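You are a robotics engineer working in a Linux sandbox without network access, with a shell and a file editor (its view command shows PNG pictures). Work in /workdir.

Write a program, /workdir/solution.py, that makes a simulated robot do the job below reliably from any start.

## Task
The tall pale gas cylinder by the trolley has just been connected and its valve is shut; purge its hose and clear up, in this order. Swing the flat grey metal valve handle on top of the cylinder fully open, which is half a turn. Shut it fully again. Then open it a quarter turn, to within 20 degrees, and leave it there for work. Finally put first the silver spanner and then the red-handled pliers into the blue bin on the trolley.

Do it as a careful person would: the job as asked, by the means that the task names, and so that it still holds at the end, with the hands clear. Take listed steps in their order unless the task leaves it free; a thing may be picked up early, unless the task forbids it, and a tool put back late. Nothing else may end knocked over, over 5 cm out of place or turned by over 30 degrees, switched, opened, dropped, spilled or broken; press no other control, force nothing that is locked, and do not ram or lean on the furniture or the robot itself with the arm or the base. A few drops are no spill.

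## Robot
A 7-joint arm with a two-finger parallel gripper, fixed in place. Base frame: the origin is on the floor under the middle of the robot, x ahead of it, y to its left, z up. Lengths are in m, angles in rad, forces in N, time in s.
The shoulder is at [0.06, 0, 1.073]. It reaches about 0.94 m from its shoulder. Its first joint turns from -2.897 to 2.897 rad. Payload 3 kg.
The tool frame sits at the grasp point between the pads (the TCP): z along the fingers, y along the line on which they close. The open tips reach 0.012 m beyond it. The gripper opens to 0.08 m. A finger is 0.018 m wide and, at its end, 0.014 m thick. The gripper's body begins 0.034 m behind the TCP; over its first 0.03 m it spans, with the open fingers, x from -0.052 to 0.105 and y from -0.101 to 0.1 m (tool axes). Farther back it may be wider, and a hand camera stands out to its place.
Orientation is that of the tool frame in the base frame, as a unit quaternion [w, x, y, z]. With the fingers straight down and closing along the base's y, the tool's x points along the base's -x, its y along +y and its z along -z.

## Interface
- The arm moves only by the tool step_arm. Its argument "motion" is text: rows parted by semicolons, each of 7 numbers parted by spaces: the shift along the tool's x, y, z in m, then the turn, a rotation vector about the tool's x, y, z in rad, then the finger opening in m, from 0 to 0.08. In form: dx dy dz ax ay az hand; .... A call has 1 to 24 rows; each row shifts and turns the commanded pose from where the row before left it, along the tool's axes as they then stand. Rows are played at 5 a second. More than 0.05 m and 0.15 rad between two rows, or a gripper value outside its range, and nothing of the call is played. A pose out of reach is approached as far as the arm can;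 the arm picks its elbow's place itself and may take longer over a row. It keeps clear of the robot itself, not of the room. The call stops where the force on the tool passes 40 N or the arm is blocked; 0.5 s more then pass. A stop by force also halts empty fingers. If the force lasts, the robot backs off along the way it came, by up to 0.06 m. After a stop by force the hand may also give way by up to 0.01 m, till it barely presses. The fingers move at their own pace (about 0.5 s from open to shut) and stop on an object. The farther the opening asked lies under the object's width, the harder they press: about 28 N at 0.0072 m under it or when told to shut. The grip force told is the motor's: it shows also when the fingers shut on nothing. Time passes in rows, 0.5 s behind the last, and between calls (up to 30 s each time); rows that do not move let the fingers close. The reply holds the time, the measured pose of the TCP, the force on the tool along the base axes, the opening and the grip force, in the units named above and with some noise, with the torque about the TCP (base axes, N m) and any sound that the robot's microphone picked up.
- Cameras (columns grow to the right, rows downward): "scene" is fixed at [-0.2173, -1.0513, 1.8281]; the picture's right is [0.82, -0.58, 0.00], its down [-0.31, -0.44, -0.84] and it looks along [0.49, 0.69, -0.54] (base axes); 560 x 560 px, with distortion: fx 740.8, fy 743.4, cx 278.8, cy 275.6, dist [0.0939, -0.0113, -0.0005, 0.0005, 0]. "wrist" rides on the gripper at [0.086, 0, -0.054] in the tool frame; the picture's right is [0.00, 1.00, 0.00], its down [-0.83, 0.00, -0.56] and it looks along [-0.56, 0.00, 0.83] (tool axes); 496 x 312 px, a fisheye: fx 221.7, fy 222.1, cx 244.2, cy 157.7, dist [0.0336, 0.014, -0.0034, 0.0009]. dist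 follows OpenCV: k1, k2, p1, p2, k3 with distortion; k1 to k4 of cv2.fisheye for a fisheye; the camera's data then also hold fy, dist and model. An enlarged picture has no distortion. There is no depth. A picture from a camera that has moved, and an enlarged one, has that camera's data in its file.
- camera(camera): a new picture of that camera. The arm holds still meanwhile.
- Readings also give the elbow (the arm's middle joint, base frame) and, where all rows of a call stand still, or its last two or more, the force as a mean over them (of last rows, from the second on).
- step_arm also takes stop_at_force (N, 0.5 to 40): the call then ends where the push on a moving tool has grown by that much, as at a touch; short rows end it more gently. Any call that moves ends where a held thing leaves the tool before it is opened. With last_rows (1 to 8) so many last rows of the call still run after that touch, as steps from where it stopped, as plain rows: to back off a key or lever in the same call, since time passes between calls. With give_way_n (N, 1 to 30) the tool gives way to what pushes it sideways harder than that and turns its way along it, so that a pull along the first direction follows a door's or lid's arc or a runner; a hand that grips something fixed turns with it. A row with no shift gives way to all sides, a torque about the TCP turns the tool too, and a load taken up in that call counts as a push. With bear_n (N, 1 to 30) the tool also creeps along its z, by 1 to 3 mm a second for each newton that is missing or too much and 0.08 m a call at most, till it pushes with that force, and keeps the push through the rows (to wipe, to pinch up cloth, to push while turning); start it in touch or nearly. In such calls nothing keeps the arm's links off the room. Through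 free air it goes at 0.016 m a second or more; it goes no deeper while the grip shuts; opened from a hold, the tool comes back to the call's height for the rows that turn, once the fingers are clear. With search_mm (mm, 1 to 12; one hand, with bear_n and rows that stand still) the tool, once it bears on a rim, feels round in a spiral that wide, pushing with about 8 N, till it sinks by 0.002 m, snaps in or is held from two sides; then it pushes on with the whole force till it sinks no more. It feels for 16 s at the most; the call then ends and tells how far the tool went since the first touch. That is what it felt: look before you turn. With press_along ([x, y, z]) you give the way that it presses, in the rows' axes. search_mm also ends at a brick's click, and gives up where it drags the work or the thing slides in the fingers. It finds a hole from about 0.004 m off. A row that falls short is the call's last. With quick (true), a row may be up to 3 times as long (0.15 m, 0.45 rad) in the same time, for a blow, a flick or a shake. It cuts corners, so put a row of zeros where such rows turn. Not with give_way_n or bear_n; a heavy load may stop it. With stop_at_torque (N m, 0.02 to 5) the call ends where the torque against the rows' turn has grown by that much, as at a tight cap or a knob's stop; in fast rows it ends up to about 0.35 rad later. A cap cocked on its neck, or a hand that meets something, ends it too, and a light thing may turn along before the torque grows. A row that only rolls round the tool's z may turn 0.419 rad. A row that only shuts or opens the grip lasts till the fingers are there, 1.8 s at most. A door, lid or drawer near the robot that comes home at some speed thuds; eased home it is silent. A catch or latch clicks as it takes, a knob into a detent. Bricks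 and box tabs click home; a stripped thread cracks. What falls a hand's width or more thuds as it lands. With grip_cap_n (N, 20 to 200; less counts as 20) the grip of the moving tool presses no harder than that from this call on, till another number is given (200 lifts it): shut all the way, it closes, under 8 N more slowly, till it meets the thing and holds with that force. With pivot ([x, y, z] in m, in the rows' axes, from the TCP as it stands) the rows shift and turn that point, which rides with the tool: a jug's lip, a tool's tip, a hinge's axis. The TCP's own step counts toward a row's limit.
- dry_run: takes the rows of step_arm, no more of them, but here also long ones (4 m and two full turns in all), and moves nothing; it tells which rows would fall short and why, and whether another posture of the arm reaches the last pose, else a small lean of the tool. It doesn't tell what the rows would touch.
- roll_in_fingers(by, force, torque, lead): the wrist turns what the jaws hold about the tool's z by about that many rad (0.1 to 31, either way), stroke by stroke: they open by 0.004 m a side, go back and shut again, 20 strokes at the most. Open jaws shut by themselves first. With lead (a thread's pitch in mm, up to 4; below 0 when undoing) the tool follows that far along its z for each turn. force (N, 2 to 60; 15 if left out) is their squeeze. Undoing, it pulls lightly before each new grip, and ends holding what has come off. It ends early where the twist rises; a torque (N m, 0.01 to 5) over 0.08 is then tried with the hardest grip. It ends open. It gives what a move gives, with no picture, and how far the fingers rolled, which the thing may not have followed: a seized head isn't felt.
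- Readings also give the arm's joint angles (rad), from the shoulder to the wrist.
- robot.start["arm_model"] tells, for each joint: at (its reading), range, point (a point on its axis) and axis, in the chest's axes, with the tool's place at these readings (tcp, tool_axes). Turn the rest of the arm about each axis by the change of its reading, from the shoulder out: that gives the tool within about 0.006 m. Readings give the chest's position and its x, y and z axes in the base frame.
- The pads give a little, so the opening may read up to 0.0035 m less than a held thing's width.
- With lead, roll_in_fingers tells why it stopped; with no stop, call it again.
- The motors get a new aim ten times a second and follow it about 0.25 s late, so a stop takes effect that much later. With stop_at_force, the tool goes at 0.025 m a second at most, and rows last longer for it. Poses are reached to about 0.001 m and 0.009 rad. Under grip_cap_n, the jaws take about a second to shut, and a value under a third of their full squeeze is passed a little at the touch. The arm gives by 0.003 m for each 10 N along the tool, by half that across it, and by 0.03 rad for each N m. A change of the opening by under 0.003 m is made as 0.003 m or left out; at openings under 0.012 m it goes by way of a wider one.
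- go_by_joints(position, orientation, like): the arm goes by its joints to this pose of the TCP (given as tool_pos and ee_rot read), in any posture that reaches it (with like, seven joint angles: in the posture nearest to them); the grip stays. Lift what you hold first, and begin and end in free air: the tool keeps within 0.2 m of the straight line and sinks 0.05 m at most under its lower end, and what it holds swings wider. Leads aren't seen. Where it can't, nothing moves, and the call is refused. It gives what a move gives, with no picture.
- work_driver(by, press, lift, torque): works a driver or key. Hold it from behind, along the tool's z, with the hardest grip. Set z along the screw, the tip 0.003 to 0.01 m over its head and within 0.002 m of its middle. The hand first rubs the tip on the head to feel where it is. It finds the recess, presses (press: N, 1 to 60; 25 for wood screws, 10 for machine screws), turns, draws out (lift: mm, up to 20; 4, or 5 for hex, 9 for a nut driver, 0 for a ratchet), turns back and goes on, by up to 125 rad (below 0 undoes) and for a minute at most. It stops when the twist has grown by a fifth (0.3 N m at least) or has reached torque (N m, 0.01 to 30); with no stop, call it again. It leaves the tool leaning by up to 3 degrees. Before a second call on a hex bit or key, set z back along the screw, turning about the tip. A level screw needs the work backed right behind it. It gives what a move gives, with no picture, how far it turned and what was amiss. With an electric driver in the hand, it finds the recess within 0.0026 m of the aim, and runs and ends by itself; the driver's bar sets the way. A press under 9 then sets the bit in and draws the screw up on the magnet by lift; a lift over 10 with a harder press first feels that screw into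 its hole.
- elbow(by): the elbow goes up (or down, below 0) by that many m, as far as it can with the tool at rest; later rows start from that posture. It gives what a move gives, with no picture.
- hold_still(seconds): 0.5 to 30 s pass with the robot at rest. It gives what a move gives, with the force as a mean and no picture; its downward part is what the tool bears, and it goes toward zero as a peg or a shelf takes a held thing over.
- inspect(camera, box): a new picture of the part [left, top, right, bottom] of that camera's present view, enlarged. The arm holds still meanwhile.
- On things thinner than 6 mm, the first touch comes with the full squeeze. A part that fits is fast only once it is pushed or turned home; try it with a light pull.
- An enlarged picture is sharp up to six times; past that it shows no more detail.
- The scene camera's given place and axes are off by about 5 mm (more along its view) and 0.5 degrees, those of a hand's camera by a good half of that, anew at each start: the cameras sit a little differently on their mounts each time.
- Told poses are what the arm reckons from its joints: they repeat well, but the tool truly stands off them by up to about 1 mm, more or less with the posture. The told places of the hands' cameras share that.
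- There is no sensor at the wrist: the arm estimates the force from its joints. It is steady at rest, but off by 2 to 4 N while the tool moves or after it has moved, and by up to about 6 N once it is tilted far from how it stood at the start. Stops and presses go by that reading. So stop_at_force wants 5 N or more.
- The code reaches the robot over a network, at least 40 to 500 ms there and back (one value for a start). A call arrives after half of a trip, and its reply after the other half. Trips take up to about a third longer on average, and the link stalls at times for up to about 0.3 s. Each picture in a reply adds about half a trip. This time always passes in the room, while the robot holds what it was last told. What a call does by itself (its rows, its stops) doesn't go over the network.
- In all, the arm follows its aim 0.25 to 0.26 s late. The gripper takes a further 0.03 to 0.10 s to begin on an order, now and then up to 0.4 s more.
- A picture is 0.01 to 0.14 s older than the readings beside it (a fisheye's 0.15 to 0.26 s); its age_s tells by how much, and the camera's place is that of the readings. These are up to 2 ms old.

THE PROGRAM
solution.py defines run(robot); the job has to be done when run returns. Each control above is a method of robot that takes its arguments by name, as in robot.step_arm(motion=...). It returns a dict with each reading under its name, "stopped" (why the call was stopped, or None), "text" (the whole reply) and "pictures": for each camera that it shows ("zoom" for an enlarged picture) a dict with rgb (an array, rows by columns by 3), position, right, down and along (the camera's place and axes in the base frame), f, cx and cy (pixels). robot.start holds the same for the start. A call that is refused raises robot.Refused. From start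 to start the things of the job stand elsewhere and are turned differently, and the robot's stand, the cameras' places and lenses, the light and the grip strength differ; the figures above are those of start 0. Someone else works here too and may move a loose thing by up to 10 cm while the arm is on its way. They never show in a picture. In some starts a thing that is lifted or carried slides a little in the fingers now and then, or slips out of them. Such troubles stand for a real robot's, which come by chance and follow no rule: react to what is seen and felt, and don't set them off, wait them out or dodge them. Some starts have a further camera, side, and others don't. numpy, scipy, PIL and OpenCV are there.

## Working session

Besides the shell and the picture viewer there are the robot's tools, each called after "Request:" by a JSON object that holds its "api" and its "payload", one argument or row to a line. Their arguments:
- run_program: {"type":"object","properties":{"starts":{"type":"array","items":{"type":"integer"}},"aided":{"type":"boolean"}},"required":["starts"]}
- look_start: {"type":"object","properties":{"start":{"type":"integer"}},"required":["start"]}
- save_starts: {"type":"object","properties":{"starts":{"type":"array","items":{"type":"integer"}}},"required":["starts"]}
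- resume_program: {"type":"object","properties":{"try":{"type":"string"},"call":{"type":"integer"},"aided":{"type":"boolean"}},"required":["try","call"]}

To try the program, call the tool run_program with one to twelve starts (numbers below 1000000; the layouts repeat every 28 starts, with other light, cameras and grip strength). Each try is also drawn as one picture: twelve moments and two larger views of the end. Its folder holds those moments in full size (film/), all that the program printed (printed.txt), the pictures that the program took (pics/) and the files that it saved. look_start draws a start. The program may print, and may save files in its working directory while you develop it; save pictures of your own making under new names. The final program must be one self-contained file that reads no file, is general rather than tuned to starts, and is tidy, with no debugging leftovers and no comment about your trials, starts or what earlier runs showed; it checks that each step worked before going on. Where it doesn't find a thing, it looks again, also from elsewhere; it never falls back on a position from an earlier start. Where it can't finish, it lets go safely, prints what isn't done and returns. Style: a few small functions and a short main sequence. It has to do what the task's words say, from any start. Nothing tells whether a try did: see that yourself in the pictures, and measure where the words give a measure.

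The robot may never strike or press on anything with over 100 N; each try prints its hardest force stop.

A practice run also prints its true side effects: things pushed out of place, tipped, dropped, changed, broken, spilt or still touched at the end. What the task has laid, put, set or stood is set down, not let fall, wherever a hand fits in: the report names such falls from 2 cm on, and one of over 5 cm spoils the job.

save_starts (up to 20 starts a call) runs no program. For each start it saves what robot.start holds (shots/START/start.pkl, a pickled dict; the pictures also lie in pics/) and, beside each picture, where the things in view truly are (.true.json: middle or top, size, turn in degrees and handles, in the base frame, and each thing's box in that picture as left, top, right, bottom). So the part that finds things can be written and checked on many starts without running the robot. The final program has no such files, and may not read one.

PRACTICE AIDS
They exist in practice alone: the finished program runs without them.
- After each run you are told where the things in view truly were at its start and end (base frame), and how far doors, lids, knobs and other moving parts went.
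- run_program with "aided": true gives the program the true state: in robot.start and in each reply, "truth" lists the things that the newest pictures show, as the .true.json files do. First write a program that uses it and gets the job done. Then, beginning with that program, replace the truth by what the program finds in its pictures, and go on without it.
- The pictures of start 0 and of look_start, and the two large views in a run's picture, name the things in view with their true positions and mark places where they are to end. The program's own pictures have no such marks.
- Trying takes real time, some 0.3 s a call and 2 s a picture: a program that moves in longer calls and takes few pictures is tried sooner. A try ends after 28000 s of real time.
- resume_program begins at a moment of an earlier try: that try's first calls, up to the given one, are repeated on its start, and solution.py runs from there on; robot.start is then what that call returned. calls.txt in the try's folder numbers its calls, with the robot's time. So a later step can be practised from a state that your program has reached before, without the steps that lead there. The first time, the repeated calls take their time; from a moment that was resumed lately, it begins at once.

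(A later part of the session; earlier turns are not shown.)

```bash
cd /workdir; cat src/1_head.py src/2_vision.py
```

```text
"""Purge the gas cylinder's hose, then put the spanner and the pliers into the blue bin.

The valve wheel is too far off for a grip from above, so the hand takes it from the side and
turns it in short strokes, reading its angle from the spokes. The hand is wider than the bin,
so each tool is held near one end and propped inside it, foot on the floor and head against
the opposite wall, which leaves it no height to fall.
"""
from collections import namedtuple
from itertools import product

import cv2
import numpy as np
from scipy.ndimage import map_coordinates
from scipy.optimize import minimize
from scipy.spatial.transform import Rotation

UP = np.array([0.0, 0.0, 1.0])
SQUARE = np.array([(-1, -1, -1), (1, -1, -1), (1, 1, -1), (-1, 1, -1)])
DEG = np.pi / 180
OPEN = 0.08
WRIST_RADIUS = 0.055
BEARING_LIMITS = -125 * DEG, 82 * DEG    # farther left, the raised hand meets the stand's mast

WHEEL_HEIGHT = 1.391
WHEEL_RING, WHEEL_TUBE, WHEEL_SPOKE = 0.0308, 0.005, 0.0032
STROKE, NUDGE = 30 * DEG, 6 * DEG
TROLLEY_HEIGHT = 0.849
TROLLEY_HALF = np.array([0.283, 0.375])
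BIN_HALF = np.array([0.075, 0.1175, 0.0625])
BIN_WALL, BIN_LIP, BIN_FRONT_HEIGHT = 0.003, 0.015, 0.07
RIM_HEIGHT = TROLLEY_HEIGHT + 2 * BIN_HALF[2]
PROP_SLOPE = 45 * DEG
CARRY_HEIGHT, TURNING_HEIGHT = 0.19, 0.27
JAW_PLAY = 0.022
ATTEMPTS = 18
REGRASP_COST, SLIDE_COST = 0.6, 1.1
CLUTTER_HALF = np.array([0.034, 0.034, 0.034])

Pose = namedtuple("Pose", "at axes")
Box = namedtuple("Box", "at axes half")

# The robot's own column, its mast and the mast's head.
STAND = [Box(np.array(at), np.eye(3), np.array(half)) for at, half in (
    ((0.06, 0, 0.67), (0.09, 0.09, 0.5)), ((-0.174, 0.164, 1.15), (0.05, 0.05, 0.42)),
    ((-0.135, 0.165, 1.565), (0.085, 0.1, 0.06)))]


class Failed(Exception):
    """A step of the job can't be finished."""


def require(condition, complaint):
    if not condition:
        raise Failed(complaint)


# ---------------------------------------------------------------- geometry

def turn(axis, angle):
    x, y, z = axis
    cross = np.array([[0, -z, y], [z, 0, -x], [-y, x, 0]])
    return np.eye(3) + np.sin(angle) * cross + (1 - np.cos(angle)) * cross @ cross


def to_base(frame, points):
    return np.asarray(points) @ frame.axes.T + frame.at


def to_frame(frame, points):
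    return (np.asarray(points) - frame.at) @ frame.axes


def compose(frame, pose):
    return Pose(to_base(frame, pose.at), frame.axes @ pose.axes)


def inverted(pose):
    return Pose(-pose.at @ pose.axes, pose.axes.T)


def rotation_vector(matrix):
    return Rotation.from_matrix(matrix).as_rotvec()


def hand_axes(camera_side, pitch):
    """Fingers down with the camera toward a heading, then the fingers swung out toward it."""
    return turn(UP, camera_side) @ turn((0, 1, 0), -pitch) @ np.diag([1.0, -1.0, -1.0])


def facing(bearing):
    """A posture drawn in close, with the hand's camera looking out along the bearing."""
    return np.array([bearing, -0.29, 0, 0.6, 0, 1.7, -np.pi])


def overlooking(bearing):
    """A posture drawn in close, with the hand's camera looking down along the bearing."""
    return np.array([bearing, -0.29, 0, 1.04, 0, 2.39, 0])


def shifted(pose, by):
    return Pose(pose.at + by, pose.axes)


def close(pose, other, distance):
    """Whether two poses agree within a distance; a radian of turn counts as 0.1 m."""
    spin = rotation_vector(pose.axes.T @ other.axes)
    return np.linalg.norm([*(pose.at - other.at), *(0.1 * spin)]) < distance


def wrapped(angle, period=2 * np.pi):
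    return (angle + period / 2) % period - period / 2


def heading(vector):
    return np.arctan2(vector[1], vector[0])


def grid(low, high, spacing=0.02):
    """Points that fill a box."""
    return np.array(list(product(*(np.linspace(a, b, int(abs(b - a) / spacing) + 2)
                                   for a, b in zip(low, high)))))


def clearance(points, boxes, radius=0.0):
    """The least distance from balls round the points to the boxes; below 0 where they cut."""
    least = np.inf
    for box in boxes:
        beyond = np.abs(to_frame(box, points)) - box.half
        distance = np.linalg.norm(beyond.clip(min=0), axis=1) + beyond.max(axis=1).clip(max=0)
        least = min(least, (distance - radius).min())
    return least


# ---------------------------------------------------------------- outlines
# An outline is two rows of complex numbers: points in a plane and the normals there.

def line(*corners, spacing=0.002):
    parts = []
    for a, b in zip(corners, corners[1:]):
        points = np.linspace(a, b, int(abs(b - a) / spacing) + 1, endpoint=False)
        parts.append([points, np.full(len(points), 1j * (b - a) / abs(b - a))])
    return np.hstack(parts)


def arc(centre, radius, start, end):
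    normals = np.exp(1j * np.arange(start * DEG, end * DEG, 0.001 / radius))
    return np.array([centre + radius * normals, normals])


def mirrored(*parts):
    half = np.hstack(parts)
    return np.hstack([half, half.conj()])


def trolley_outline():
    corner = complex(*TROLLEY_HALF)
    return mirrored(line(corner.real, corner, -corner.conjugate(), -corner.real, spacing=0.01))


def fingers_outline(width):
    """The fingers' sides that face the hand's camera, pointing along the real axis."""
    back = 10.8 + 1j, 10.8 + 15.2j, -4.5 + 15.2j, -21.5 + 27.5j, -29 + 27.5j
    front = 10 + 10.2j, -5 + 10j, -5.5 + 8.7j, -21 + 19.2j
    return mirrored(*(line(*(np.array(millimetres) / 1000 + 0.5j * width), spacing=0.0005)
                      for millimetres in (back, front)))


def spanner_outline():
    shank = line(-0.068 + 0.0063j, -0.02 + 0.0058j, 0.035 + 0.0064j, 0.058 + 0.0088j)
    ring = arc(-0.0768, 0.0102, 0, 180), arc(-0.0768, 0.0069, 0, 180)
    mouth = line(0.085 - 0.002j, 0.072 - 0.005j, 0.067 + 0.0005j, 0.069 + 0.008j, 0.082 + 0.011j,
                 spacing=0.001)
    return np.hstack([mirrored(shank, *ring), arc(0.0725 + 0.002j, 0.0147, 50, 340), mouth])


def pliers_outline(gape):
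    pivot, swing = np.array([[0.051], [0]]), np.exp(0.5j * gape)
    handle = np.hstack([line(-0.084 + 0.015j, -0.045 + 0.015j, -0.01 + 0.01j, 0.014 + 0.0065j),
                        arc(-0.083 + 0.021j, 0.006, 90, 270),
                        line(-0.084 + 0.027j, -0.045 + 0.028j, -0.01 + 0.0255j, 0.014 + 0.0235j,
                             0.036 + 0.011j)])
    jaw = line(0.04 + 0.0125j, 0.075 + 0.0125j, 0.09 + 0.006j, 0.09)
    return mirrored((handle - pivot) / swing + pivot, (jaw - pivot) * swing + pivot)


def bar_edges(middle, radius, slant):
    """Both edges of a round bar as a slanting view casts them on the bar's own plane."""
    points, normals = middle
    reach = radius * np.hypot(1, (normals * np.conj(slant)).real) * normals
    return np.hstack([[points + reach, normals], [points - reach, normals]])


def ring_outline(slant):
    return bar_edges(arc(0, WHEEL_RING, 0, 360), WHEEL_TUBE, slant)


def spokes_outline():
    middles = [line(0.010 * way, 0.024 * way, spacing=0.001) for way in (1, 1j, -1, -1j)]
    return bar_edges(np.hstack(middles), WHEEL_SPOKE, 0)


# Looks are a tool's outlines, each with the width that spread handles add to a side. A hold is
# a place along the tool, from its middle, and the tool's width there; the first one, where its
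# sides are parallel, serves for the bin. The fingertips shut at the hover's height over the
# trolley. Slots are the tool's places along the bin, the best one first.
Tool = namedtuple("Tool", "name red half looks holds jaws hover slots")
SPANNER = Tool("spanner", red=False, half=np.array([0.087, 0.015, 0.004]),
               looks=[(spanner_outline(), 0.0), (spanner_outline().conj(), 0.0)],
               holds=[(-0.046, 0.012), (-0.023, 0.012), (0.0, 0.0125), (0.024, 0.0135)],
               jaws=(0.055, 0.016), hover=0.0005, slots=[0.068, -0.075])
PLIERS = Tool("pliers", red=True, half=np.array([0.088, 0.028, 0.008]),
              looks=[(pliers_outline(gape), 0.07 * gape) for gape in np.arange(0, 41, 4) * DEG],
              holds=[(-0.055, 0.0546), (-0.036, 0.0544), (-0.006, 0.0505), (0.006, 0.0485)],
              jaws=(0.078, 0.034), hover=0.0025, slots=[-0.018, 0.04])


# ---------------------------------------------------------------- pictures

def project(picture, points):
    """The pixels at which points of the base frame appear."""
    offset = np.asarray(points) - picture["position"]
    x, y, z = (offset @ np.asarray(picture[axis]) for axis in ("right", "down", "along"))
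    k = picture.get("dist", np.zeros(4))
    aside = np.hypot(x, y) + 1e-9
    if picture.get("model") == "fisheye":
        r = np.arctan2(aside, z).clip(max=1.5)
        r = r * (1 + k[0] * r**2 + k[1] * r**4 + k[2] * r**6 + k[3] * r**8)
    else:
        r = aside / np.maximum(z, 1e-3)
        r = r * (1 + k[0] * r.clip(max=2)**2 + k[1] * r.clip(max=2)**4)
    return np.stack([picture["cx"] + picture["f"] * r * x / aside,
                     picture["cy"] + picture.get("fy", picture["f"]) * r * y / aside], axis=-1)


def grown(mask, pixels):
    disc = cv2.getStructuringElement(cv2.MORPH_ELLIPSE, (2 * int(pixels) + 1,) * 2)
    return cv2.dilate(mask.astype(np.uint8), disc) > 0


def climb(score, start, steps):
    """The nearest maximum of a function, as (value, arguments)."""
    simplex = np.vstack([np.zeros(len(steps)), np.eye(len(steps))])
    best = minimize(lambda x: -score(*(start + x * steps)), simplex[0], method="Nelder-Mead",
                    options={"initial_simplex": simplex, "xatol": 0.02, "fatol": 1e-4})
    return -best.fun, start + best.x * steps


class Plan:
    """A picture redrawn to scale on a plane. Spots on it are complex numbers, in metres."""

    def __init__(self, picture, centre, reach, step, axes=np.eye(3)):
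        self.frame, self.step = Pose(np.asarray(centre, float), axes), step
        self.middle = int(reach / step)
        self.eye = to_frame(self.frame, picture["position"])
        x, y = np.meshgrid(*[np.arange(-self.middle, self.middle + 1) * step] * 2)
        self.spots = x + 1j * y
        self.points = to_base(self.frame, np.dstack([x, y, 0 * x]))
        pixels = project(picture, self.points).astype(np.float32)
        clear = picture.get("clear", np.ones(picture["rgb"].shape[:2], np.uint8))
        self.seen = cv2.remap(clear, pixels, None, cv2.INTER_NEAREST) > 0
        self.rgb = cv2.remap(picture["rgb"].astype(np.float32), pixels, None, cv2.INTER_LINEAR)
        red, green, blue = cv2.blur(self.rgb, (3, 3)).transpose(2, 0, 1) + 5
        self.tint = np.log(2 * blue / (red + green))
        grey = self.tint[self.seen & (np.abs(self.tint) < 0.25)]
        self.blue = self.seen & (self.tint > 0.17 + (np.median(grey) if grey.size else 0))
        self.red = red > 1.7 * np.maximum(green, blue)
        self.edges = self._edges() * ~grown(~self.seen, 4)

    def _edges(self):
        """Edge strength from 0 to 1, with twice the edge normal's angle as its phase."""
        smooth = cv2.GaussianBlur(np.log(self.rgb + 20), (0, 0), 1.0)
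        down, right = np.gradient(smooth, axis=(0, 1))
        doubled = ((right + 1j * down) ** 2).mean(axis=2)
        return doubled / (np.abs(doubled) + 0.03 * np.sqrt(np.abs(doubled)) + 1e-4)

    def covered(self, faces):
        """The part of the plan that the camera sees in line with these flat faces."""
        rays = to_frame(self.frame, faces) - self.eye
        hits = self.eye - rays * self.eye[2] / np.minimum(rays[..., 2:], -1e-2)
        mask = np.zeros(self.spots.shape, np.uint8)
        for corners in np.round(16 * (hits[..., :2] / self.step + self.middle)).astype(np.int32):
            cv2.fillConvexPoly(mask, corners, 1, shift=4)
        return mask > 0

    def within(self, box, margin=0.0):
        return (np.abs(to_frame(box, self.points)) < box.half + margin)[..., :2].all(axis=2)

    def slant(self, spot):
        return (spot - complex(*self.eye[:2])) / self.eye[2]

    def pose(self, spot, angle):
        return compose(self.frame, Pose([spot.real, spot.imag, 0], turn(UP, angle)))

    def score(self, outline, spot, angle):
        points, normals = outline * np.exp(1j * angle)
        cells = (spot + points) / self.step + self.middle * (1 + 1j)
        edges = map_coordinates(self.edges, [cells.imag, cells.real], order=1)
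        return (edges * normals.conj() ** 2).real.mean()

    def score_map(self, outline, angle):
        points, normals = outline * np.exp(1j * angle)
        half = int(np.abs(points).max() / self.step) + 1
        cells = np.round(points / self.step) + half * (1 + 1j)
        stencil = np.zeros((2 * half + 1, 2 * half + 1, 1), np.complex64)
        np.add.at(stencil, (cells.imag.astype(int), cells.real.astype(int), 0), normals ** 2)
        edges = np.pad(self.edges, half).astype(np.complex64)[..., None]
        return cv2.matchTemplate(edges.view(np.float32), stencil.view(np.float32),
                                 cv2.TM_CCORR) / len(points)

    def match(self, outline, angles, where=True):
        """The best fit of an outline with its middle in the given region, as (score, pose)."""
        peaks = []
        for angle in angles:
            scores = self.score_map(outline, angle) * where
            spot = self.spots.flat[scores.argmax()]
            peaks.append((scores.max(), spot.real, spot.imag, angle))
        fits = [climb(lambda x, y, angle: self.score(outline, x + 1j * y, angle),
                      peak[1:], [self.step, self.step, DEG]) for peak in sorted(peaks)[-6:]]
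        score, (x, y, angle) = max(fits, key=lambda fit: fit[0])
        return score, self.pose(x + 1j * y, angle)

    def match_sized(self, outline, sizes, where=True):
        """The best fit of an unturned outline of uncertain size, as (score, spot, size)."""
        fits = []
        for size in sizes:
            spot = self.spots.flat[(self.score_map(outline * [[size], [1]], 0) * where).argmax()]
            fits.append(climb(lambda x, y, size: self.score(outline * [[size], [1]], x + 1j * y, 0),
                              [spot.real, spot.imag, size], [self.step, self.step, 0.015]))
        score, (x, y, size) = max(fits, key=lambda fit: fit[0])
        return score, x + 1j * y, size


# ---------------------------------------------------------------- things in pictures

def fit_camera(picture, hand, width):
    """Where the hand's camera truly is, judged by how it sees the fingers, as (score, point)."""
    sides = compose(hand, Pose([0.009, 0, 0], np.array([[0, 0, 1], [0, -1, 0], [1, 0, 0]])))
    plan = Plan(picture, sides.at, 0.085, 0.0005, sides.axes)
    score, spot, size = plan.match_sized(fingers_outline(width), np.linspace(0.88, 1.12, 9),
                                         np.abs(plan.spots) < 0.018)
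    return score, to_base(sides, (plan.eye - [spot.real, spot.imag, 0]) / size)


def wheel_candidates(picture, centre, count=3):
    plan = Plan(picture, centre, 0.4, 0.0025)
    scores = plan.score_map(ring_outline(plan.slant(0)), 0)
    for _ in range(count):
        spot = plan.spots.flat[scores.argmax()]
        scores[np.abs(plan.spots - spot) < 0.03] = 0
        yield plan.pose(spot, 0).at


def fit_wheel(picture, near):
    """The wheel close to a point and level with it, as (score, centre)."""
    plan = Plan(picture, near, 0.075, 0.0008)
    score, spot, _ = plan.match_sized(ring_outline(plan.slant(0)), [1.0])
    return score, plan.pose(spot, 0).at


def fit_spokes(picture, centre):
    """The direction of the wheel's spokes seen from above, as (score, angle)."""
    plan = Plan(picture, centre, 0.045, 0.0005)
    hub = np.abs(plan.spots) < 0.012
    score, pose = plan.match(spokes_outline(), np.arange(0, 90, 3) * DEG, hub)
    return score, heading(pose.axes[:, 0])


def bin_faces():
    """The bin's floor and walls in its own frame; the low front wall is toward -y."""
    floor = BIN_HALF * SQUARE
    heights = BIN_FRONT_HEIGHT, *[2 * BIN_HALF[2]] * 3
    return np.array([floor] + [[a, b, b + height * UP, a + height * UP]
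                               for a, b, height in zip(floor, np.roll(floor, -1, axis=0), heights)])


def bin_walls(bin_box):
    return [Box(to_base(bin_box, face.mean(axis=0)), bin_box.axes, np.ptp(face, axis=0) / 2)
            for face in bin_faces()[1:]]


def bin_mouth(bin_box):
    """A box centred on the bin's opening, which ends at the glossy lip of the back wall."""
    half = BIN_HALF - [0, BIN_LIP / 2, 0]
    return Box(to_base(bin_box, [0, -BIN_LIP / 2, half[2]]), bin_box.axes, half)


def fit_bin(picture, near, reach, known_angle=None):
    """The blue bin within reach of a point, as (score, box); a known pose wins in doubt."""
    plan = Plan(picture, [*near[:2], TROLLEY_HEIGHT + BIN_HALF[2]], reach + 0.2, 0.005)
    bulk = cv2.blur(plan.blue * 1.0, (31, 31)) - cv2.blur(plan.blue * 1.0, (91, 91))
    spot = plan.spots.flat[np.where(np.abs(plan.spots) < reach, bulk, -1).argmax()]
    plan, faces = Plan(picture, plan.pose(spot, 0).at, 0.24, 0.0015), bin_faces()
    telling = plan.blue | (plan.seen & ~grown(plan.red, 2))

    def agreement(x, y, angle):
        covered = plan.covered(to_base(plan.pose(x + 1j * y, angle), faces)) & telling
        score = np.count_nonzero(covered & plan.blue) / (np.count_nonzero(covered | plan.blue) + 1)
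        if known_angle is None:
            return score
        return score - 0.6 * abs(spot + x + 1j * y) - 0.15 * abs(wrapped(angle - known_angle))

    fits = [climb(agreement, [0, 0, angle * DEG], [0.02, 0.02, 0.2]) for angle in range(0, 360, 30)]
    score, (x, y, angle) = max(fits, key=lambda fit: fit[0])
    return score, Box(*plan.pose(x + 1j * y, angle), BIN_HALF)


def fit_trolley(picture, bin_box):
    """The trolley's top under the bin, as (score, box)."""
    plan = Plan(picture, [*bin_box.at[:2], TROLLEY_HEIGHT], 0.85, 0.005)
    score, pose = plan.match(trolley_outline(), np.arange(0, 180, 1.5) * DEG,
                             np.abs(plan.spots) < 0.38)
    return score, Box(pose.at - 0.1 * UP, pose.axes, np.append(TROLLEY_HALF, 0.1))


def fit_tool(plan, tool, where):
    """The tool lying in the plan's plane in any of its looks, as (score, box)."""
    if tool.red:
        where = where & grown(plan.red, 0.025 / plan.step)
    else:
        plan.edges *= ~grown(plan.red, 0.004 / plan.step)
    rough = plan.match(tool.looks[0][0], np.arange(0, 360, 4) * DEG, where)[1]
    ends = heading(rough.axes[:, 0]) + np.array([-2, 0, 2, 178, 180, 182]) * DEG

    def fit(outline, spread):
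        half_gape = spread / 0.14
        score, pose = plan.match(outline, np.unique([ends - half_gape, ends + half_gape]), where)
        return score, Box(*pose, tool.half + [0, spread, 0])
    return max((fit(*look) for look in tool.looks), key=lambda pair: pair[0])


def shows_in_bin(picture, bin_box, tool):
    """Whether the bin's inside has red in it or, for a bright tool, small pale patches."""
    plan, faces = Plan(picture, bin_box.at, 0.22, 0.001), to_base(bin_box, bin_faces())
    mouth = bin_mouth(bin_box)
    through = plan.covered(to_base(mouth, [SQUARE * mouth.half * [1, 1, 0]]))
    inside = ~grown(~(through & plan.covered(faces) & plan.seen) | plan.covered(faces[1:2]), 8)
    if tool.red:
        return np.count_nonzero(inside & plan.red) > 200
    paler = cv2.morphologyEx(plan.tint, cv2.MORPH_BLACKHAT, np.ones((21, 21)))
    return np.count_nonzero(inside & (paler > np.maximum(0.3, plan.tint + 0.1))) > 15


def find_clutter(picture, top, bin_box):
    """Boxes round the bulky things beside the bin: dark like shadows, but with sharp edges."""
    plan = Plan(picture, [*top.at[:2], TROLLEY_HEIGHT + 0.01], 0.5, 0.004)
    free = plan.covered(to_base(top, [-SQUARE * (top.half - [0.02, 0.02, 0])]))
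    free &= plan.seen & ~grown(plan.covered(to_base(bin_box, bin_faces())), 2)
    light = plan.rgb.mean(axis=2)
    dark = free & (plan.blue | (light < 0.62 * np.median(light[free])))
    bulky = cv2.blur(1.0 * dark, (9, 9)) > 0.7
    sharp = cv2.blur(free * np.abs(plan.edges), (15, 15)) > 0.45
    middles = cv2.connectedComponentsWithStats(grown(bulky & sharp, 3).astype(np.uint8))[3][1:]
    return [Box(plan.points[round(row), round(column)] + (CLUTTER_HALF[2] - 0.01) * UP,
                top.axes, CLUTTER_HALF) for column, row in middles]
```

```bash
cd /workdir; cat src/3_arm.py src/4_valve.py
```

```text
# ---------------------------------------------------------------- the arm

class Chain:
    """The arm's kinematics, from the model that the robot gives."""

    def __init__(self, start):
        model = start["arm_model"]
        chest = Pose(np.array(start["chest position"]), np.array(start["chest axes"]).T)
        self.zero, (self.low, self.high) = np.array(model["at"]), np.array(model["range"]).T
        self.points = to_base(chest, model["point"])
        self.axes = [chest.axes @ axis / np.linalg.norm(axis) for axis in model["axis"]]
        self.tool = Pose(to_base(chest, model["tcp"]), chest.axes @ np.array(model["tool_axes"]).T)
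        self.shoulder = self.points[1]

    def bearing(self, point):
        return heading(point - self.shoulder)

    def forward(self, joints):
        """The tool's pose, a point on each joint and each joint's axis."""
        link, points, axes = Pose(np.zeros(3), np.eye(3)), [], []
        for point, axis, angle in zip(self.points, self.axes, joints - self.zero):
            points.append(to_base(link, point))
            axes.append(link.axes @ axis)
            swing = turn(axes[-1], angle)
            link = Pose(points[-1] + swing @ (link.at - points[-1]), swing @ link.axes)
        return compose(link, self.tool), np.array(points), np.array(axes)

    def inverse(self, pose, joints):
        """The joint angles closest to the given ones that reach the pose, or None."""
        joints = np.clip(joints, self.low, self.high)
        for _ in range(30):
            tool, points, axes = self.forward(joints)
            error = np.append(pose.at - tool.at, 0.3 * rotation_vector(pose.axes @ tool.axes.T))
            if np.linalg.norm(error) < 3e-4:
                return joints
            rates = np.hstack([np.cross(axes, tool.at - points), 0.3 * axes])
            for _ in range(2):
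                step = rates @ np.linalg.solve(rates.T @ rates + 1e-4 * np.eye(6), error)
                rates[np.where(step > 0, joints >= self.high, joints <= self.low)] = 0
            joints = np.clip(joints + step * min(1, 0.3 / np.abs(step).max()), self.low, self.high)
        return None

    def from_above(self, pose):
        """Joint angles with the elbow up for a pose whose fingers point down, or None."""
        bearing, middle = self.bearing(pose.at), (self.low[6] + self.high[6]) / 2
        roll = middle + wrapped(bearing - heading(-pose.axes[:, 0]) - middle)
        return self.inverse(pose, [bearing, 0.2, 0, 1.9, 0, 1.05, roll])


def hand_points(opening):
    """Points that fill the hand with its camera, and the fingers, in the tool frame."""
    finger = grid((-0.009, opening / 2, -0.03), (0.009, opening / 2 + 0.016, 0.012))
    return np.vstack([grid((-0.02, -0.101, -0.11), (0.02, 0.101, -0.034)),
                      grid((-0.052, -0.017, -0.084), (-0.029, 0.017, -0.047)),
                      grid((0.02, -0.012, -0.085), (0.108, 0.012, -0.052)),
                      finger, finger * [1, -1, 1]])


def without_hand(picture, hand, width, shut):
    """The picture with a mask of what the palm, the fingers and a held tool's end leave clear."""
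    palm = grid((-0.02, -0.1, -0.06), (0.02, 0.1, -0.033))
    finger = np.vstack([grid((-0.01, 0, 0), (0.01, 0.015, 0.013)),
                        grid((-0.011, 0, -0.034), (0.011, 0.028, -0.02))]) + [0, width / 2, 0]
    held = [grid((-0.14, -0.012, -0.004), (0.04, 0.012, 0.008))] if shut else []
    clear = np.ones(picture["rgb"].shape[:2], np.uint8)
    for part in [palm, finger, finger * [1, -1, 1]] + held:
        pixels = project(picture, to_base(hand, part)).clip(-20000, 20000).astype(np.int32)
        cv2.fillConvexPoly(clear, cv2.convexHull(pixels), 0)
    return {**picture, "clear": clear}


class Arm:
    """The robot's controls in terms of poses. Moves tell whether they ran to their end."""

    def __init__(self, robot):
        self.robot, self.chain, self.opening = robot, Chain(robot.start), OPEN
        self._read(robot.start)
        self.first_pose, self.first_picture = self.pose, robot.start["pictures"]["wrist"]
        score, eye = fit_camera(self.first_picture, self.pose, self.width)
        self.eye = to_frame(self.pose, eye if score > 0.35 else self.first_picture["position"])

    def _read(self, reply):
        axes = Rotation.from_quat(np.roll(reply["ee_rot"], -1)).as_matrix()
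        self.pose = Pose(np.array(reply["tool_pos"]), axes)
        self.joints, self.width = np.array(reply["joint angles"]), reply["grip_width"]
        return not reply.get("stopped")

    def _play(self, rows, **options):
        texts = [" ".join(f"{value:.5f}" for value in (*row, self.opening)) for row in rows]
        return all(self._read(self.robot.step_arm(motion="; ".join(texts[i:i + 24]), **options))
                   for i in range(0, len(texts), 24))

    def move(self, *poses, step=0.025, **options):
        rows, here = [], self.pose
        for pose in poses:
            shift, spin = pose.at - here.at, rotation_vector(here.axes.T @ pose.axes)
            count = int(max(np.linalg.norm(shift), 0.3 * np.linalg.norm(spin)) / step) + 1
            for i in range(count):
                axes = here.axes @ Rotation.from_rotvec(spin * i / count).as_matrix()
                rows.append(np.append(shift @ axes, spin) / count)
            here = pose
        return self._play(rows, **options)

    def edge(self, pose):
        """Go slowly to a pose and stop if something is in the way."""
        return self.move(pose, step=0.005, stop_at_force=11)

    def touch(self, pose):
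        """Creep toward a pose and stop at the first contact."""
        return self.move(pose, step=0.0015, stop_at_force=7)

    def ease_off(self, gap):
        """Lift the hand by hairs until there is that gap to what it rested on."""
        level = self.pose.at[2] + gap
        for _ in range(8):
            self.move(shifted(self.pose, max(0.0006, level - self.pose.at[2]) * UP))
            if self.pose.at[2] > level - 0.0003:
                return

    def grip(self, opening, **options):
        """Set the fingers, again if a jolt halts them."""
        self.opening = min(opening, OPEN)
        return any(self._play(np.zeros((5, 6)), **options) for _ in range(3))

    def go(self, joints, halvings=1):
        """Take up a posture, in two halves if the robot refuses the whole way."""
        pose = self.chain.forward(joints)[0]
        quaternion = np.roll(Rotation.from_matrix(pose.axes).as_quat(), 1)
        try:
            return self._read(self.robot.go_by_joints(
                position=pose.at.tolist(), orientation=quaternion.tolist(), like=joints.tolist()))
        except self.robot.Refused:
            halves = (self.joints + joints) / 2, joints
            return halvings > 0 and all(self.go(half, halvings - 1) for half in halves)

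    def look_wide(self):
        self._read(self.robot.hold_still(seconds=0.5))
        picture = self.robot.camera(camera="wrist")["pictures"]["wrist"]
        return {**picture, "position": to_base(self.pose, self.eye)}

    def look(self, point, radius):
        """The hand camera's enlarged picture of a level disc round a point."""
        rim = [point + radius * turn(UP, angle)[:, 0] for angle in np.arange(12) * 30 * DEG]
        pixels = project(self.first_picture, to_base(self.first_pose, to_frame(self.pose, rim)))
        size = np.array(self.first_picture["rgb"].shape[1::-1])
        low = np.clip(pixels.min(axis=0), 0, size - 40)
        box = np.append(low, np.clip(pixels.max(axis=0), low + 40, size)).astype(int)
        self._read(self.robot.hold_still(seconds=0.5))
        picture = self.robot.inspect(camera="wrist", box=box.tolist())["pictures"]["zoom"]
        picture = {**picture, "position": to_base(self.pose, self.eye)}
        return without_hand(picture, self.pose, self.width, shut=not self.opening)


# ---------------------------------------------------------------- the valve

def find_wheel(arm, bearing):
    """Look round from the given bearing for the valve's wheel and return its centre."""
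    for aside in (-80, -120, -40, 0, 40, 80, 120):
        toward = np.clip(bearing + aside * DEG, *BEARING_LIMITS)
        if arm.go(facing(toward)):
            ahead = arm.chain.shoulder + 0.7 * turn(UP, toward)[:, 0]
            ahead[2] = WHEEL_HEIGHT
            for near in wheel_candidates(arm.look(ahead, 0.4), ahead):
                score, centre = fit_wheel(arm.look(near, 0.11), near)
                if score > 0.35:
                    return centre
    raise Failed("the valve's wheel is nowhere to be seen")


class Valve:
    """The wheel, gripped across its rim from the side.

    Its centre is kept both as seen and as felt. Its angle counts from shut, anticlockwise.
    """

    def __init__(self, arm, centre):
        self.arm, self.seen, self.centre, self.angle, self.spokes = arm, centre, centre, 0.0, None
        self.bearing = arm.chain.bearing(centre)
        self.tilt = min(np.arange(5, 46, 5) * DEG, key=self._effort)
        require(self._effort(self.tilt) < np.inf, "the valve is out of reach")

    def _grip_pose(self, swing=0.0, back=0.0, tilt=None):
        axes = hand_axes(self.bearing + swing, np.pi / 2 - (tilt or self.tilt))
        palm_gap = WHEEL_RING * np.cos(tilt or self.tilt) - 0.0215
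        return Pose(self.centre - (palm_gap + back) * axes[:, 2], axes)

    def _posture(self, back=0.0, tilt=None):
        stretched = [self.bearing, 0.5, 0, 1.2, 0, 0.3, -np.pi]
        return self.arm.chain.inverse(self._grip_pose(0, back, tilt), stretched)

    def _effort(self, tilt):
        """How far the joints have to go for a generous half stroke with the hand so tilted."""
        middle = self._posture(tilt=tilt)
        if middle is None:
            return np.inf
        end = self.arm.chain.inverse(self._grip_pose(0.6 * STROKE, -0.003, tilt), middle)
        return np.inf if end is None else np.linalg.norm(end - middle)

    def _read_spokes(self):
        """The spokes' direction, looked at from farther back if it isn't plain from here."""
        arm, here = self.arm, self.arm.pose
        for back in (0.0, 0.03, 0.06):
            if back:
                arm.move(shifted(here, -back * here.axes[:, 2]))
            score, spokes = fit_spokes(arm.look(self.seen, 0.055), self.seen)
            if back:
                arm.edge(here)
            if score > 0.35:
                return spokes
        raise Failed("the wheel's spokes can't be made out")

    def _straddle(self):
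        """Bring the open fingers round the rim, a little to either side if one lands on it."""
        arm, (_, sideways, forward) = self.arm, self._grip_pose().axes.T
        for aside in (0.0, 0.005, -0.005, 0.01, -0.01):
            self.centre = self.seen + aside * sideways
            arm.move(self._grip_pose(back=0.05))
            if arm.move(self._grip_pose(), step=0.002, stop_at_force=12):
                return
            short = (self._grip_pose().at - arm.pose.at) @ forward
            if short < 0.006:
                self.centre = self.centre - (short + 0.003) * forward
                return
            arm.move(self._grip_pose(back=0.05))
        raise Failed("the fingers don't get round the wheel")

    def approach(self):
        arm, ready = self.arm, self._posture(back=0.16)
        require(ready is not None and arm.go(ready), "the arm finds no way to the valve")
        for back in (0.13, 0.06):
            arm.move(self._grip_pose(back=back))
            score, centre = fit_wheel(arm.look(self.seen, 0.07), self.seen)
            if score > 0.3:
                self.seen = self.centre = centre
        self.spokes = self._read_spokes()
        self._straddle()

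    def leave(self):
        self.arm.move(self._grip_pose())
        self.arm.move(self._grip_pose(back=0.16))
        self.arm.go(facing(self.bearing))

    def _feel_centre(self):
        """The shut fingers have the wheel's centre midway between them."""
        hand = self.arm.pose
        self.centre = self.centre - to_frame(hand, self.centre)[1] * hand.axes[:, 1]

    def stroke(self, by):
        """Grip, swing the hand round the stem and let go. Returns how far the wheel followed."""
        arm = self.arm
        arm.move(self._grip_pose(-by / 2), step=0.01)
        arm.grip(0.0, give_way_n=5)
        if abs(arm.width - 2 * (WHEEL_RING + WHEEL_TUBE)) < 0.007:
            self._feel_centre()
            arm.move(self._grip_pose(by / 2), step=0.01)
            self._feel_centre()
        arm.grip(OPEN)
        spokes = self._read_spokes()
        followed = by / 2 + wrapped(spokes - self.spokes - by / 2, np.pi / 2)
        self.angle, self.spokes = self.angle + followed, spokes
        return followed

    def turn_to(self, angle):
        for _ in range(30):
            left = angle - self.angle
            if abs(left) < 4 * DEG:
                return
            self.stroke(left / np.ceil(abs(left) / STROKE))
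        raise Failed(f"the valve stays {self.angle / DEG:.0f} degrees open")

    def turn_to_stop(self, angle):
        """Turn nearly to the given end, then nudge on until the wheel no longer follows."""
        way = np.sign(angle - self.angle)
        self.turn_to(angle - way * NUDGE)
        in_vain = 0
        for _ in range(10):
            nudge = way * (NUDGE + np.clip(way * (angle - self.angle), 0, NUDGE) / 2)
            in_vain = in_vain + 1 if way * self.stroke(nudge) < DEG else 0
            if abs(self.angle - angle) < 2.5 * DEG * min(in_vain, 4):
                return
        raise Failed(f"the valve has no stop at {self.angle / DEG:.0f} degrees")


def purge_hose(arm, bench):
    valve = Valve(arm, find_wheel(arm, bench.bearing))
    valve.approach()
    valve.turn_to_stop(np.pi)
    valve.turn_to_stop(0.0)
    valve.turn_to(np.pi / 2)
    valve.leave()
```

```bash
cd /workdir; cat src/5_bench.py src/6_tools.py src/7_main.py
```

```text
# ---------------------------------------------------------------- the trolley

def is_perched(point):
    return point[2] > RIM_HEIGHT


class Bench:
    """What the hand's camera has last seen of the trolley and the things on it."""

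    def __init__(self, arm):
        self.arm, self.clutter, self.lying, self.blocked, self.misses = arm, [], {}, [], 0
        for next_bearing in (40, 0, 80, -40, -80, -120, 0):
            picture = arm.look_wide()
            bin_score, self.bin = fit_bin(picture, arm.pose.at, 0.7)
            top_score, self.top = fit_trolley(picture, self.bin)
            if bin_score > 0.7 and top_score > 0.25:
                self.bearing = np.clip(arm.chain.bearing(self.top.at), *BEARING_LIMITS)
                return
            arm.go(overlooking(next_bearing * DEG))
        raise Failed("the trolley with the blue bin is nowhere to be seen")

    def middle(self, lengthwise=0.0):
        return to_base(self.top, [0, lengthwise, self.top.half[2]])

    def inboard(self, points):
        """How far the outermost of the points is inside the trolley's edges."""
        return (TROLLEY_HALF - np.abs(to_frame(self.top, points)[..., :2])).min()

    def views(self):
        """Look at the whole trolley, then at its parts from above: (picture, middle, reach)."""
        arm = self.arm
        require(arm.go(overlooking(self.bearing)), "the arm can't be drawn in")
        picture = arm.look(self.middle(), 0.47)
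        self.bin = fit_bin(picture, self.bin.at, 0.3)[1]
        self.top = fit_trolley(picture, self.bin)[1]
        self.clutter = find_clutter(picture, self.top, self.bin)
        yield picture, self.middle(), 0.45
        for spot in (self.bin.at - BIN_HALF[2] * UP, self.middle(0.17), self.middle(-0.17)):
            axes = hand_axes(arm.chain.bearing(spot), 20 * DEG)
            above = Pose(spot + 0.44 * UP - 0.07 * axes[:, 0], axes)
            if self.travel(above):
                yield arm.look(spot, 0.3), spot, 0.28

    def locate(self, tool, others, handled):
        """Find a tool and those still to come; tells whether it is in the bin, not beside it."""
        self.lying = {}
        for view in (view for _ in range(3) for view in self.views()):
            if handled and self.in_bin(tool, view):
                return True
            for each in [tool] + others:
                if each.name not in self.lying and self.see_tool(each, *view, least=0.25):
                    self.inspect(each)
            if tool.name in self.lying:
                return False
        raise Failed(f"the {tool.name} can't be found")

    def in_bin(self, tool, view):
        """Whether the tool shows in the bin, and lies neither on its rim nor on the trolley."""
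        picture = self.arm.look(self.bin.at, 0.17)
        return (self.see_bin(picture) and shows_in_bin(picture, self.bin, tool)
                and not self.on_rim(tool, picture) and not self.see_tool(tool, *view, least=0.4))

    def on_rim(self, tool, picture):
        """Whether the tool bridges the bin's mouth, unless closer looks have belied that."""
        mouth = bin_mouth(self.bin)
        near = mouth.at + tool.half[2] * UP
        if self.misses < 2 and self.see_tool(tool, picture, near, 0.13, least=0.52):
            ends = to_base(self.lying[tool.name], tool.half * [[1, 0, 0], [-1, 0, 0]])
            if clearance(ends, [mouth]) < 0:
                del self.lying[tool.name]
        return tool.name in self.lying

    def see_bin(self, picture):
        score, box = fit_bin(picture, self.bin.at, 0.2, heading(self.bin.axes[:, 0]))
        if score > 0.6:
            self.bin = box
        return score > 0.6

    def see_tool(self, tool, picture, near, reach, least):
        """Look for a tool within reach of a point, on the trolley or on the bin's rim."""
        level = RIM_HEIGHT if is_perched(near) else TROLLEY_HEIGHT
        plan = Plan(picture, [*near[:2], level + tool.half[2]], reach + 0.1,
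                    step=0.0007 + reach / 350)
        brink = plan.within(self.top, 0.012) & ~plan.within(self.top, -0.012) & (reach > 0.2)
        not_bin = grown(~plan.blue, 3) if is_perched(near) else ~grown(plan.blue, 3)
        plan.edges *= plan.within(self.top, 0.05) & not_bin & ~brink
        score, box = fit_tool(plan, tool, plan.within(self.top) & (np.abs(plan.spots) < reach))
        self.lying.pop(tool.name, None)
        if score > least:
            self.lying[tool.name] = box
        return score > least

    def inspect(self, tool):
        """Look closely where the tool was last seen; tells whether it is still about there.

        A tool that doesn't lie flat fits its outline badly, so each miss lowers the bar.
        """
        near, least = self.lying[tool.name].at, max(0.25, 0.34 - 0.03 * self.misses)
        found = self.see_tool(tool, self.arm.look(near, 0.12), near, 0.03, least)
        self.misses += not found
        return found

    def walls(self):
        """Whatever may stand just beyond the trolley's short ends, and the robot's own stand."""
        beyond, half = self.top.half[1] + 0.11, np.array([0.35, 0.1, 2.0])
        return [Box(self.middle(way * beyond), self.top.axes, half) for way in (-1, 1)] + STAND

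    def obstacles(self, tool):
        others = [box for name, box in self.lying.items() if name != tool.name]
        return [self.bin] + self.clutter + others

    def travel(self, pose):
        """Go to a pose over the trolley, turning the hand above its middle, where there is room."""
        arm, chain = self.arm, self.arm.chain
        over_middle = Pose(self.middle() + TURNING_HEIGHT * UP, hand_axes(self.bearing + np.pi, 0))
        hub, goal = chain.from_above(over_middle), chain.from_above(pose)
        if hub is None or posture_cost(self, goal) == np.inf:
            return False
        stations = np.append(hub[:6], arm.joints[6]), np.append(hub[:6], goal[6]), goal
        return all(arm.go(joints) for joints in stations)

    def shun(self, pose):
        """Note that the hand didn't get to this pose, so that the next plan is another one."""
        self.blocked.append(pose)
        return False


# ---------------------------------------------------------------- planning

# A grasp is the hand's pose in the lying tool's frame and what the fingers span there.
Grasp = namedtuple("Grasp", "hand width opening")
Place = namedtuple("Place", "wall slot")


def pinch(tool, hold, camera_side, lean):
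    """The fingers round the tool, leaning over its short end, their tips just clear of the top."""
    along, width = hold
    axes = hand_axes(heading([-camera_side, 0]), -camera_side * lean)
    tips = 0.012 * np.cos(lean) + 0.009 * abs(np.sin(lean)) + 0.001
    return Grasp(Pose(np.array([along, 0, tips - tool.half[2]]), axes), width, width + JAW_PLAY)


def press(tool, hold, edge, camera_side, pitch):
    """The tips of the nearly shut fingers on one edge (1 or -1) of the tool."""
    along, width = hold
    axes = hand_axes(camera_side, pitch)
    spot = np.array([along, edge * (width / 2 - 0.006), tool.half[2]])
    return Grasp(Pose(spot - axes @ [-0.009 * np.sign(pitch), 0, 0.012], axes), 0.0, 0.002)


def propped_pose(tool, bin_box, place):
    """The tool across the bin, its long end down at the foot of one wall (1 or -1)."""
    axes = turn(UP, heading(place.wall * bin_box.axes[:, 0])) @ turn((0, 1, 0), PROP_SLOPE)
    inside = BIN_HALF - BIN_WALL - 0.7 * tool.half[2] - [0.003, 0, 0.001]
    foot = to_base(bin_box, [place.wall * inside[0], place.slot, -inside[2]])
    return Pose(foot - tool.half[0] * axes[:, 0], axes)


def release_pose(grasp, tool, bin_box, place):
    """The hand on the propped tool, and how much lower it could go before meeting the rim."""
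    pose = compose(propped_pose(tool, bin_box, place), grasp.hand)
    x, y, z = to_frame(bin_box, to_base(pose, hand_points(0))).T
    over_rim = (np.abs(x) > BIN_HALF[0] - 0.003) | (y > BIN_HALF[1] - 0.02)
    return pose, z[over_rim].min(initial=np.inf) - BIN_HALF[2] - 0.004


def cheapest(options, cost, rank_cost=0.0):
    """The option that costs least, as (cost, option); each may cost more than the one before."""
    return min(((cost(option) + rank * rank_cost, option) for rank, option in enumerate(options)),
               key=lambda pair: pair[0])


def crowding(gap, wanted):
    return (max(0.0, wanted - gap) / wanted) ** 2


def posture_cost(bench, joints):
    """How near a posture is to the joints' limits, and the arm to the walls and the bin."""
    if joints is None:
        return np.inf
    chain, walls = bench.arm.chain, bench.walls()
    hand, links, axes = chain.forward(joints)
    gap = min(clearance(to_base(hand, hand_points(0)), walls),
              clearance(to_base(hand, [-0.14 * UP, -0.22 * UP]), walls, WRIST_RADIUS),
              clearance([links[5], links[5] + 0.08 * axes[5]], walls + [bench.bin], WRIST_RADIUS))
    play = np.minimum(joints - chain.low, chain.high - joints).min()
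    elbow_ahead = joints[1] + 0.9
    if gap < 0:
        return np.inf
    return crowding(gap, 0.03) + 0.4 * crowding(play, 0.3) + crowding(elbow_ahead, 0.6)


def reach_cost(bench, pose):
    postures = [bench.arm.chain.from_above(shifted(pose, up * UP)) for up in (0, CARRY_HEIGHT)]
    failures = sum(close(pose, other, 0.02) for other in bench.blocked)
    return max(posture_cost(bench, joints) for joints in postures) + 0.7 * failures


def grasp_cost(bench, tool, grasp, lying):
    pose = compose(lying, grasp.hand)
    things = bin_walls(bench.bin) if is_perched(lying.at) else bench.obstacles(tool)
    gap = clearance(to_base(pose, hand_points(grasp.opening)), things)
    return reach_cost(bench, pose) + 1.5 * crowding(gap, 0.02 if grasp.width else 0.01)


def room(bench, tool, lying):
    """How far a lying tool is from the other things and from the trolley's edges."""
    points = to_base(lying, grid(-tool.half, tool.half))
    return min(bench.inboard(points), clearance(points, bench.obstacles(tool)))


def best_place(bench, tool, grasp):
    """Where in the bin to stand the tool's foot."""
    def cost(place):
        pose, spare = release_pose(grasp, tool, bench.bin, place)
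        return reach_cost(bench, pose) + 30 * max(0, -spare) + 0.8 * tool.slots.index(place.slot)
    return cheapest([Place(wall, slot) for wall in (-1, 1) for slot in tool.slots], cost)


def best_end_grasp(bench, tool, lying):
    """The grasp by which the tool is best picked up and propped in the bin."""
    def cost(grasp):
        return grasp_cost(bench, tool, grasp, lying) + best_place(bench, tool, grasp)[0]
    stances = (1, 12), (1, 20), (1, 0), (-1, 32), (-1, 22)
    grasps = [pinch(tool, tool.holds[0], side, lean * DEG) for side, lean in stances]
    return cheapest(grasps, cost, rank_cost=0.04)


def handiest(bench, tool, lying, grasps):
    """The grasp with the most room; of equals, the most upright one nearest the tool's middle."""
    return cheapest(grasps, lambda grasp: grasp_cost(bench, tool, grasp, lying)
                    + abs(grasp.hand.at[0]) + 0.1 * abs(grasp.hand.axes[2, 0]))


def is_spread(tool, lying):
    """Whether the tool's handles are too far apart for the fingers to go round them."""
    return lying.half[1] > tool.half[1] + 0.006


def best_free_grasp(bench, tool, lying):
    holds = [tool.jaws] if is_spread(tool, lying) else tool.holds
    stances = product(holds, (1, -1), np.array([0, 10, -10, 20, -20]) * DEG)
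    return handiest(bench, tool, lying, [pinch(tool, *stance) for stance in stances])


def best_press(bench, tool, lying):
    """Where to bear on a tool so as to slide it; only where the trolley backs it."""
    if is_perched(lying.at):
        return np.inf, None
    holds = [tool.jaws] + ([] if is_spread(tool, lying) else tool.holds)
    inboard = {hold: bench.inboard(to_base(lying, [hold[0], 0, 0])) for hold in holds}
    holds = [hold for hold in holds if inboard[hold] >= min(0.03, max(inboard.values()))]
    stances = product(holds, (1, -1), np.arange(4) * np.pi / 2, np.array([0, 25, -25]) * DEG)
    return handiest(bench, tool, lying, [press(tool, *stance) for stance in stances])


def best_slide(bench, tool, grasp, lying):
    """Where to slide a tool so that it can be picked up, pushing nothing on the way."""
    def way_cost(end):
        way = [lying._replace(at=at) for at in np.linspace(lying.at, end.at, 5)[1:]]
        return (sum(crowding(room(bench, tool, box), 0.01) for box in way)
                + sum(grasp_cost(bench, tool, grasp, box) for box in way[1::2])
                + crowding(room(bench, tool, end), 0.11))

    def whole_cost(end):
        return way_cost(end) + min(best_end_grasp(bench, tool, end)[0],
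                                   best_free_grasp(bench, tool, end)[0] + REGRASP_COST, 5.0)
    ends = [lying._replace(at=lying.at + length * turn(UP, angle * DEG)[:, 0])
            for length in (0.06, 0.11, 0.17) for angle in range(0, 360, 20)]
    return cheapest(sorted(ends, key=way_cost)[:12], whole_cost)[1]


def best_free_spot(bench, tool, grasp):
    """Where to lay a tool down so that it can be taken by its end."""
    reach = np.append(TROLLEY_HALF - 0.11, 0)
    spots = to_base(bench.top, grid(-reach, reach, 0.05)[::2] + (bench.top.half + tool.half) * UP)
    things = bench.obstacles(tool) + bench.walls()
    roomy = sorted(spots, key=lambda spot: -clearance([spot], things))[:6]

    def cost(box):
        return (crowding(room(bench, tool, box), 0.03) + grasp_cost(bench, tool, grasp, box)
                + best_end_grasp(bench, tool, box)[0])
    return cheapest([Box(spot, turn(UP, angle * DEG), tool.half)
                     for spot in roomy for angle in range(0, 360, 45)], cost)[1]


# ---------------------------------------------------------------- the tools

def holding(arm, grasp):
    return not arm.opening and 0.7 * grasp.width - 0.007 < arm.width < grasp.width + 0.006


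def rise(arm, height=CARRY_HEIGHT):
    """Lift the hand straight up to that height over the trolley."""
    lift = max(0.0, TROLLEY_HEIGHT + height - arm.pose.at[2])
    arm.move(shifted(arm.pose, lift * UP), step=0.015)


def still_there(bench, tool, pose, height, play):
    """Go to a height over a pose and look; tells whether the tool lies as it was last seen."""
    before = bench.lying[tool.name]
    if not (bench.arm.edge(shifted(pose, height * UP)) and bench.inspect(tool)):
        return bench.shun(pose)
    now = bench.lying[tool.name]
    return close(now, before, play) and now.half[1] < before.half[1] + 0.006


def reach_down(bench, tool, grasp, tolerance):
    """Bring the fingers onto the tool, watching it on the way; tells whether they are there."""
    arm, pose = bench.arm, compose(bench.lying[tool.name], grasp.hand)
    arm.grip(grasp.opening if grasp.width else OPEN)    # shut fingers would hide the tool
    if not bench.travel(shifted(pose, CARRY_HEIGHT * UP)):
        return bench.shun(pose)
    if not still_there(bench, tool, pose, height=0.13, play=0.025):
        return False
    pose = compose(bench.lying[tool.name], grasp.hand)
    if not still_there(bench, tool, pose, height=0.05, play=0.012 + 0.004 * bench.misses):
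        bench.misses += 1
        return False
    del bench.lying[tool.name]
    bench.misses = 0
    if not grasp.width:
        arm.grip(grasp.opening)
    if arm.edge(shifted(pose, 0.035 * UP)):
        arm.touch(shifted(pose, -0.004 * UP))
    return close(arm.pose, shifted(pose, -0.002 * UP), tolerance) or bench.shun(pose)


def slide_free(bench, tool, grasp):
    """Draw a tool that the fingers can't get round into the open, with their tips on it."""
    arm = bench.arm
    if reach_down(bench, tool, grasp, tolerance=0.025):
        lying = Box(*compose(arm.pose, inverted(grasp.hand)), tool.half)
        bench.shun(arm.pose)
        arm.move(compose(best_slide(bench, tool, grasp, lying), grasp.hand), step=0.006,
                 bear_n=8, press_along=(-UP @ arm.pose.axes).tolist())


def squeeze_shut(bench, tool, grasp):
    """Pinch a tool's jaws together, which brings its handles together too."""
    if reach_down(bench, tool, grasp, tolerance=0.005):
        bench.arm.ease_off(tool.hover)
        bench.arm.grip(0.0)


def take_hold(arm, grasp):
    """Shut the fingers; if they stay too wide, as on a bulge, once more nearer the middle."""
    arm.grip(0.0)
    if arm.width > grasp.width + 0.0005:
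        along = compose(arm.pose, inverted(grasp.hand)).axes[:, 0]
        arm.grip(arm.width + 0.008)
        arm.move(shifted(arm.pose, -0.003 * np.sign(grasp.hand.at[0]) * along))
        arm.grip(0.0)


def pick_up(bench, tool, grasp):
    """Take the tool; tells whether the hand has come up with it."""
    arm = bench.arm
    if reach_down(bench, tool, grasp, tolerance=0.005):
        arm.ease_off(tool.hover)
        take_hold(arm, grasp)
    if holding(arm, grasp):
        rise(arm)
        arm.grip(0.0)
    return holding(arm, grasp)


def lay_down(bench, tool, grasp):
    """Lay the held tool where there is room to take it by its end."""
    arm = bench.arm
    for _ in range(4):
        pose = compose(best_free_spot(bench, tool, grasp), grasp.hand)
        if bench.travel(shifted(pose, CARRY_HEIGHT * UP)) and arm.edge(shifted(pose, 0.03 * UP)):
            arm.touch(pose)
        arm.grip(0.0)
        if close(arm.pose, pose, 0.03) or not holding(arm, grasp):
            return
        bench.shun(pose)
        rise(arm)
    raise Failed(f"there is no room to lay the {tool.name} down")


def seat(arm, pose, spare, onward):
    """Lower the tool's foot onto the bin's floor; tells whether it has got there."""
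    if arm.touch(shifted(pose, -min(spare, 0.01) * UP)):
        return True
    early = arm.pose.at[2] - pose.at[2] + 0.006
    if early > 0.04:
        return False
    # A tool that droops in the fingers lands early, and about as far short of the wall.
    arm.touch(shifted(arm.pose, 0.002 * UP + np.clip(1.5 * early, 0, 0.018) * onward))
    return True


def lower_into_bin(bench, tool, grasp, place):
    """Bring the held tool to its place, watching the bin; tells whether it has got there."""
    arm, planned = bench.arm, release_pose(grasp, tool, bench.bin, place)[0]
    onward = place.wall * bench.bin.axes[:, 0]
    if not bench.travel(shifted(planned, 0.16 * UP - 0.025 * onward)):
        return holding(arm, grasp) and bench.shun(planned)
    bench.see_bin(arm.look(bench.bin.at, 0.24))
    pose, spare = release_pose(grasp, tool, bench.bin, place)
    if not (close(pose, planned, 0.025) and holding(arm, grasp)):
        return False
    if not arm.edge(shifted(pose, 0.07 * UP - 0.025 * onward)):
        return holding(arm, grasp) and bench.shun(pose)
    bench.see_bin(arm.look(bench.bin.at, 0.24))
    if not close(pose, release_pose(grasp, tool, bench.bin, place)[0], 0.025):
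        return False
    return seat(arm, pose, spare, onward) or bench.shun(pose)


def prop_in_bin(bench, tool, grasp):
    """Stand the held tool in the bin, at another place if the first is taken."""
    arm = bench.arm
    for _ in range(6):
        if lower_into_bin(bench, tool, grasp, best_place(bench, tool, grasp)[1]):
            return
        arm.grip(0.0)
        if not holding(arm, grasp):
            return
        rise(arm, TURNING_HEIGHT)
    raise Failed(f"there is no room for the {tool.name} in the bin")


def advance(bench, tool):
    """Take a tool to the bin or, if its end can't be got at, do what makes that possible."""
    lying = bench.lying[tool.name]
    spread = is_spread(tool, lying)
    end_cost, end_grasp = (np.inf, None) if spread else best_end_grasp(bench, tool, lying)
    free_cost, free_grasp = best_free_grasp(bench, tool, lying)
    press_cost, fingertips = best_press(bench, tool, lying)
    least = min(end_cost, free_cost + REGRASP_COST, press_cost + SLIDE_COST)
    require(least < np.inf, f"the hand can't get at the {tool.name}")
    if end_cost == least:
        if pick_up(bench, tool, end_grasp):
            prop_in_bin(bench, tool, end_grasp)
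    elif press_cost + SLIDE_COST == least:
        slide_free(bench, tool, fingertips)
    elif spread:
        squeeze_shut(bench, tool, free_grasp)
    elif pick_up(bench, tool, free_grasp):
        lay_down(bench, tool, free_grasp)


def stow(bench, tool, others):
    """Work at a tool until it is seen in the bin."""
    arm, attempts = bench.arm, 0
    bench.lying, bench.blocked = {}, []
    while tool.name in bench.lying or not bench.locate(tool, others, handled=attempts > 0):
        require(attempts < ATTEMPTS, f"the {tool.name} can't be got into the bin")
        attempts += 1
        advance(bench, tool)
        if not arm.opening:
            arm.grip(arm.width + 0.014)
        rise(arm)


# ---------------------------------------------------------------- the job

def let_go(arm):
    """Set down what the hand carries, open it and draw it back."""
    if not arm.opening and arm.pose.at[2] < WHEEL_HEIGHT - 0.1:
        arm.edge(shifted(arm.pose, (TROLLEY_HEIGHT + 0.02 - arm.pose.at[2]) * UP))
    arm.grip(arm.width + 0.014)
    arm.edge(shifted(arm.pose, -0.1 * arm.pose.axes[:, 2]))


def run(robot):
    arm = Arm(robot)
    left = ["purging the hose", "putting the spanner away", "putting the pliers away"]
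    try:
        bench = Bench(arm)
        purge_hose(arm, bench)
        left.pop(0)
        stow(bench, SPANNER, others=[PLIERS])
        left.pop(0)
        stow(bench, PLIERS, others=[])
        arm.go(overlooking(bench.bearing))
    except (Failed, robot.Refused) as reason:
        print(f"Not done: {', '.join(left)} ({reason}).")
        let_go(arm)
```

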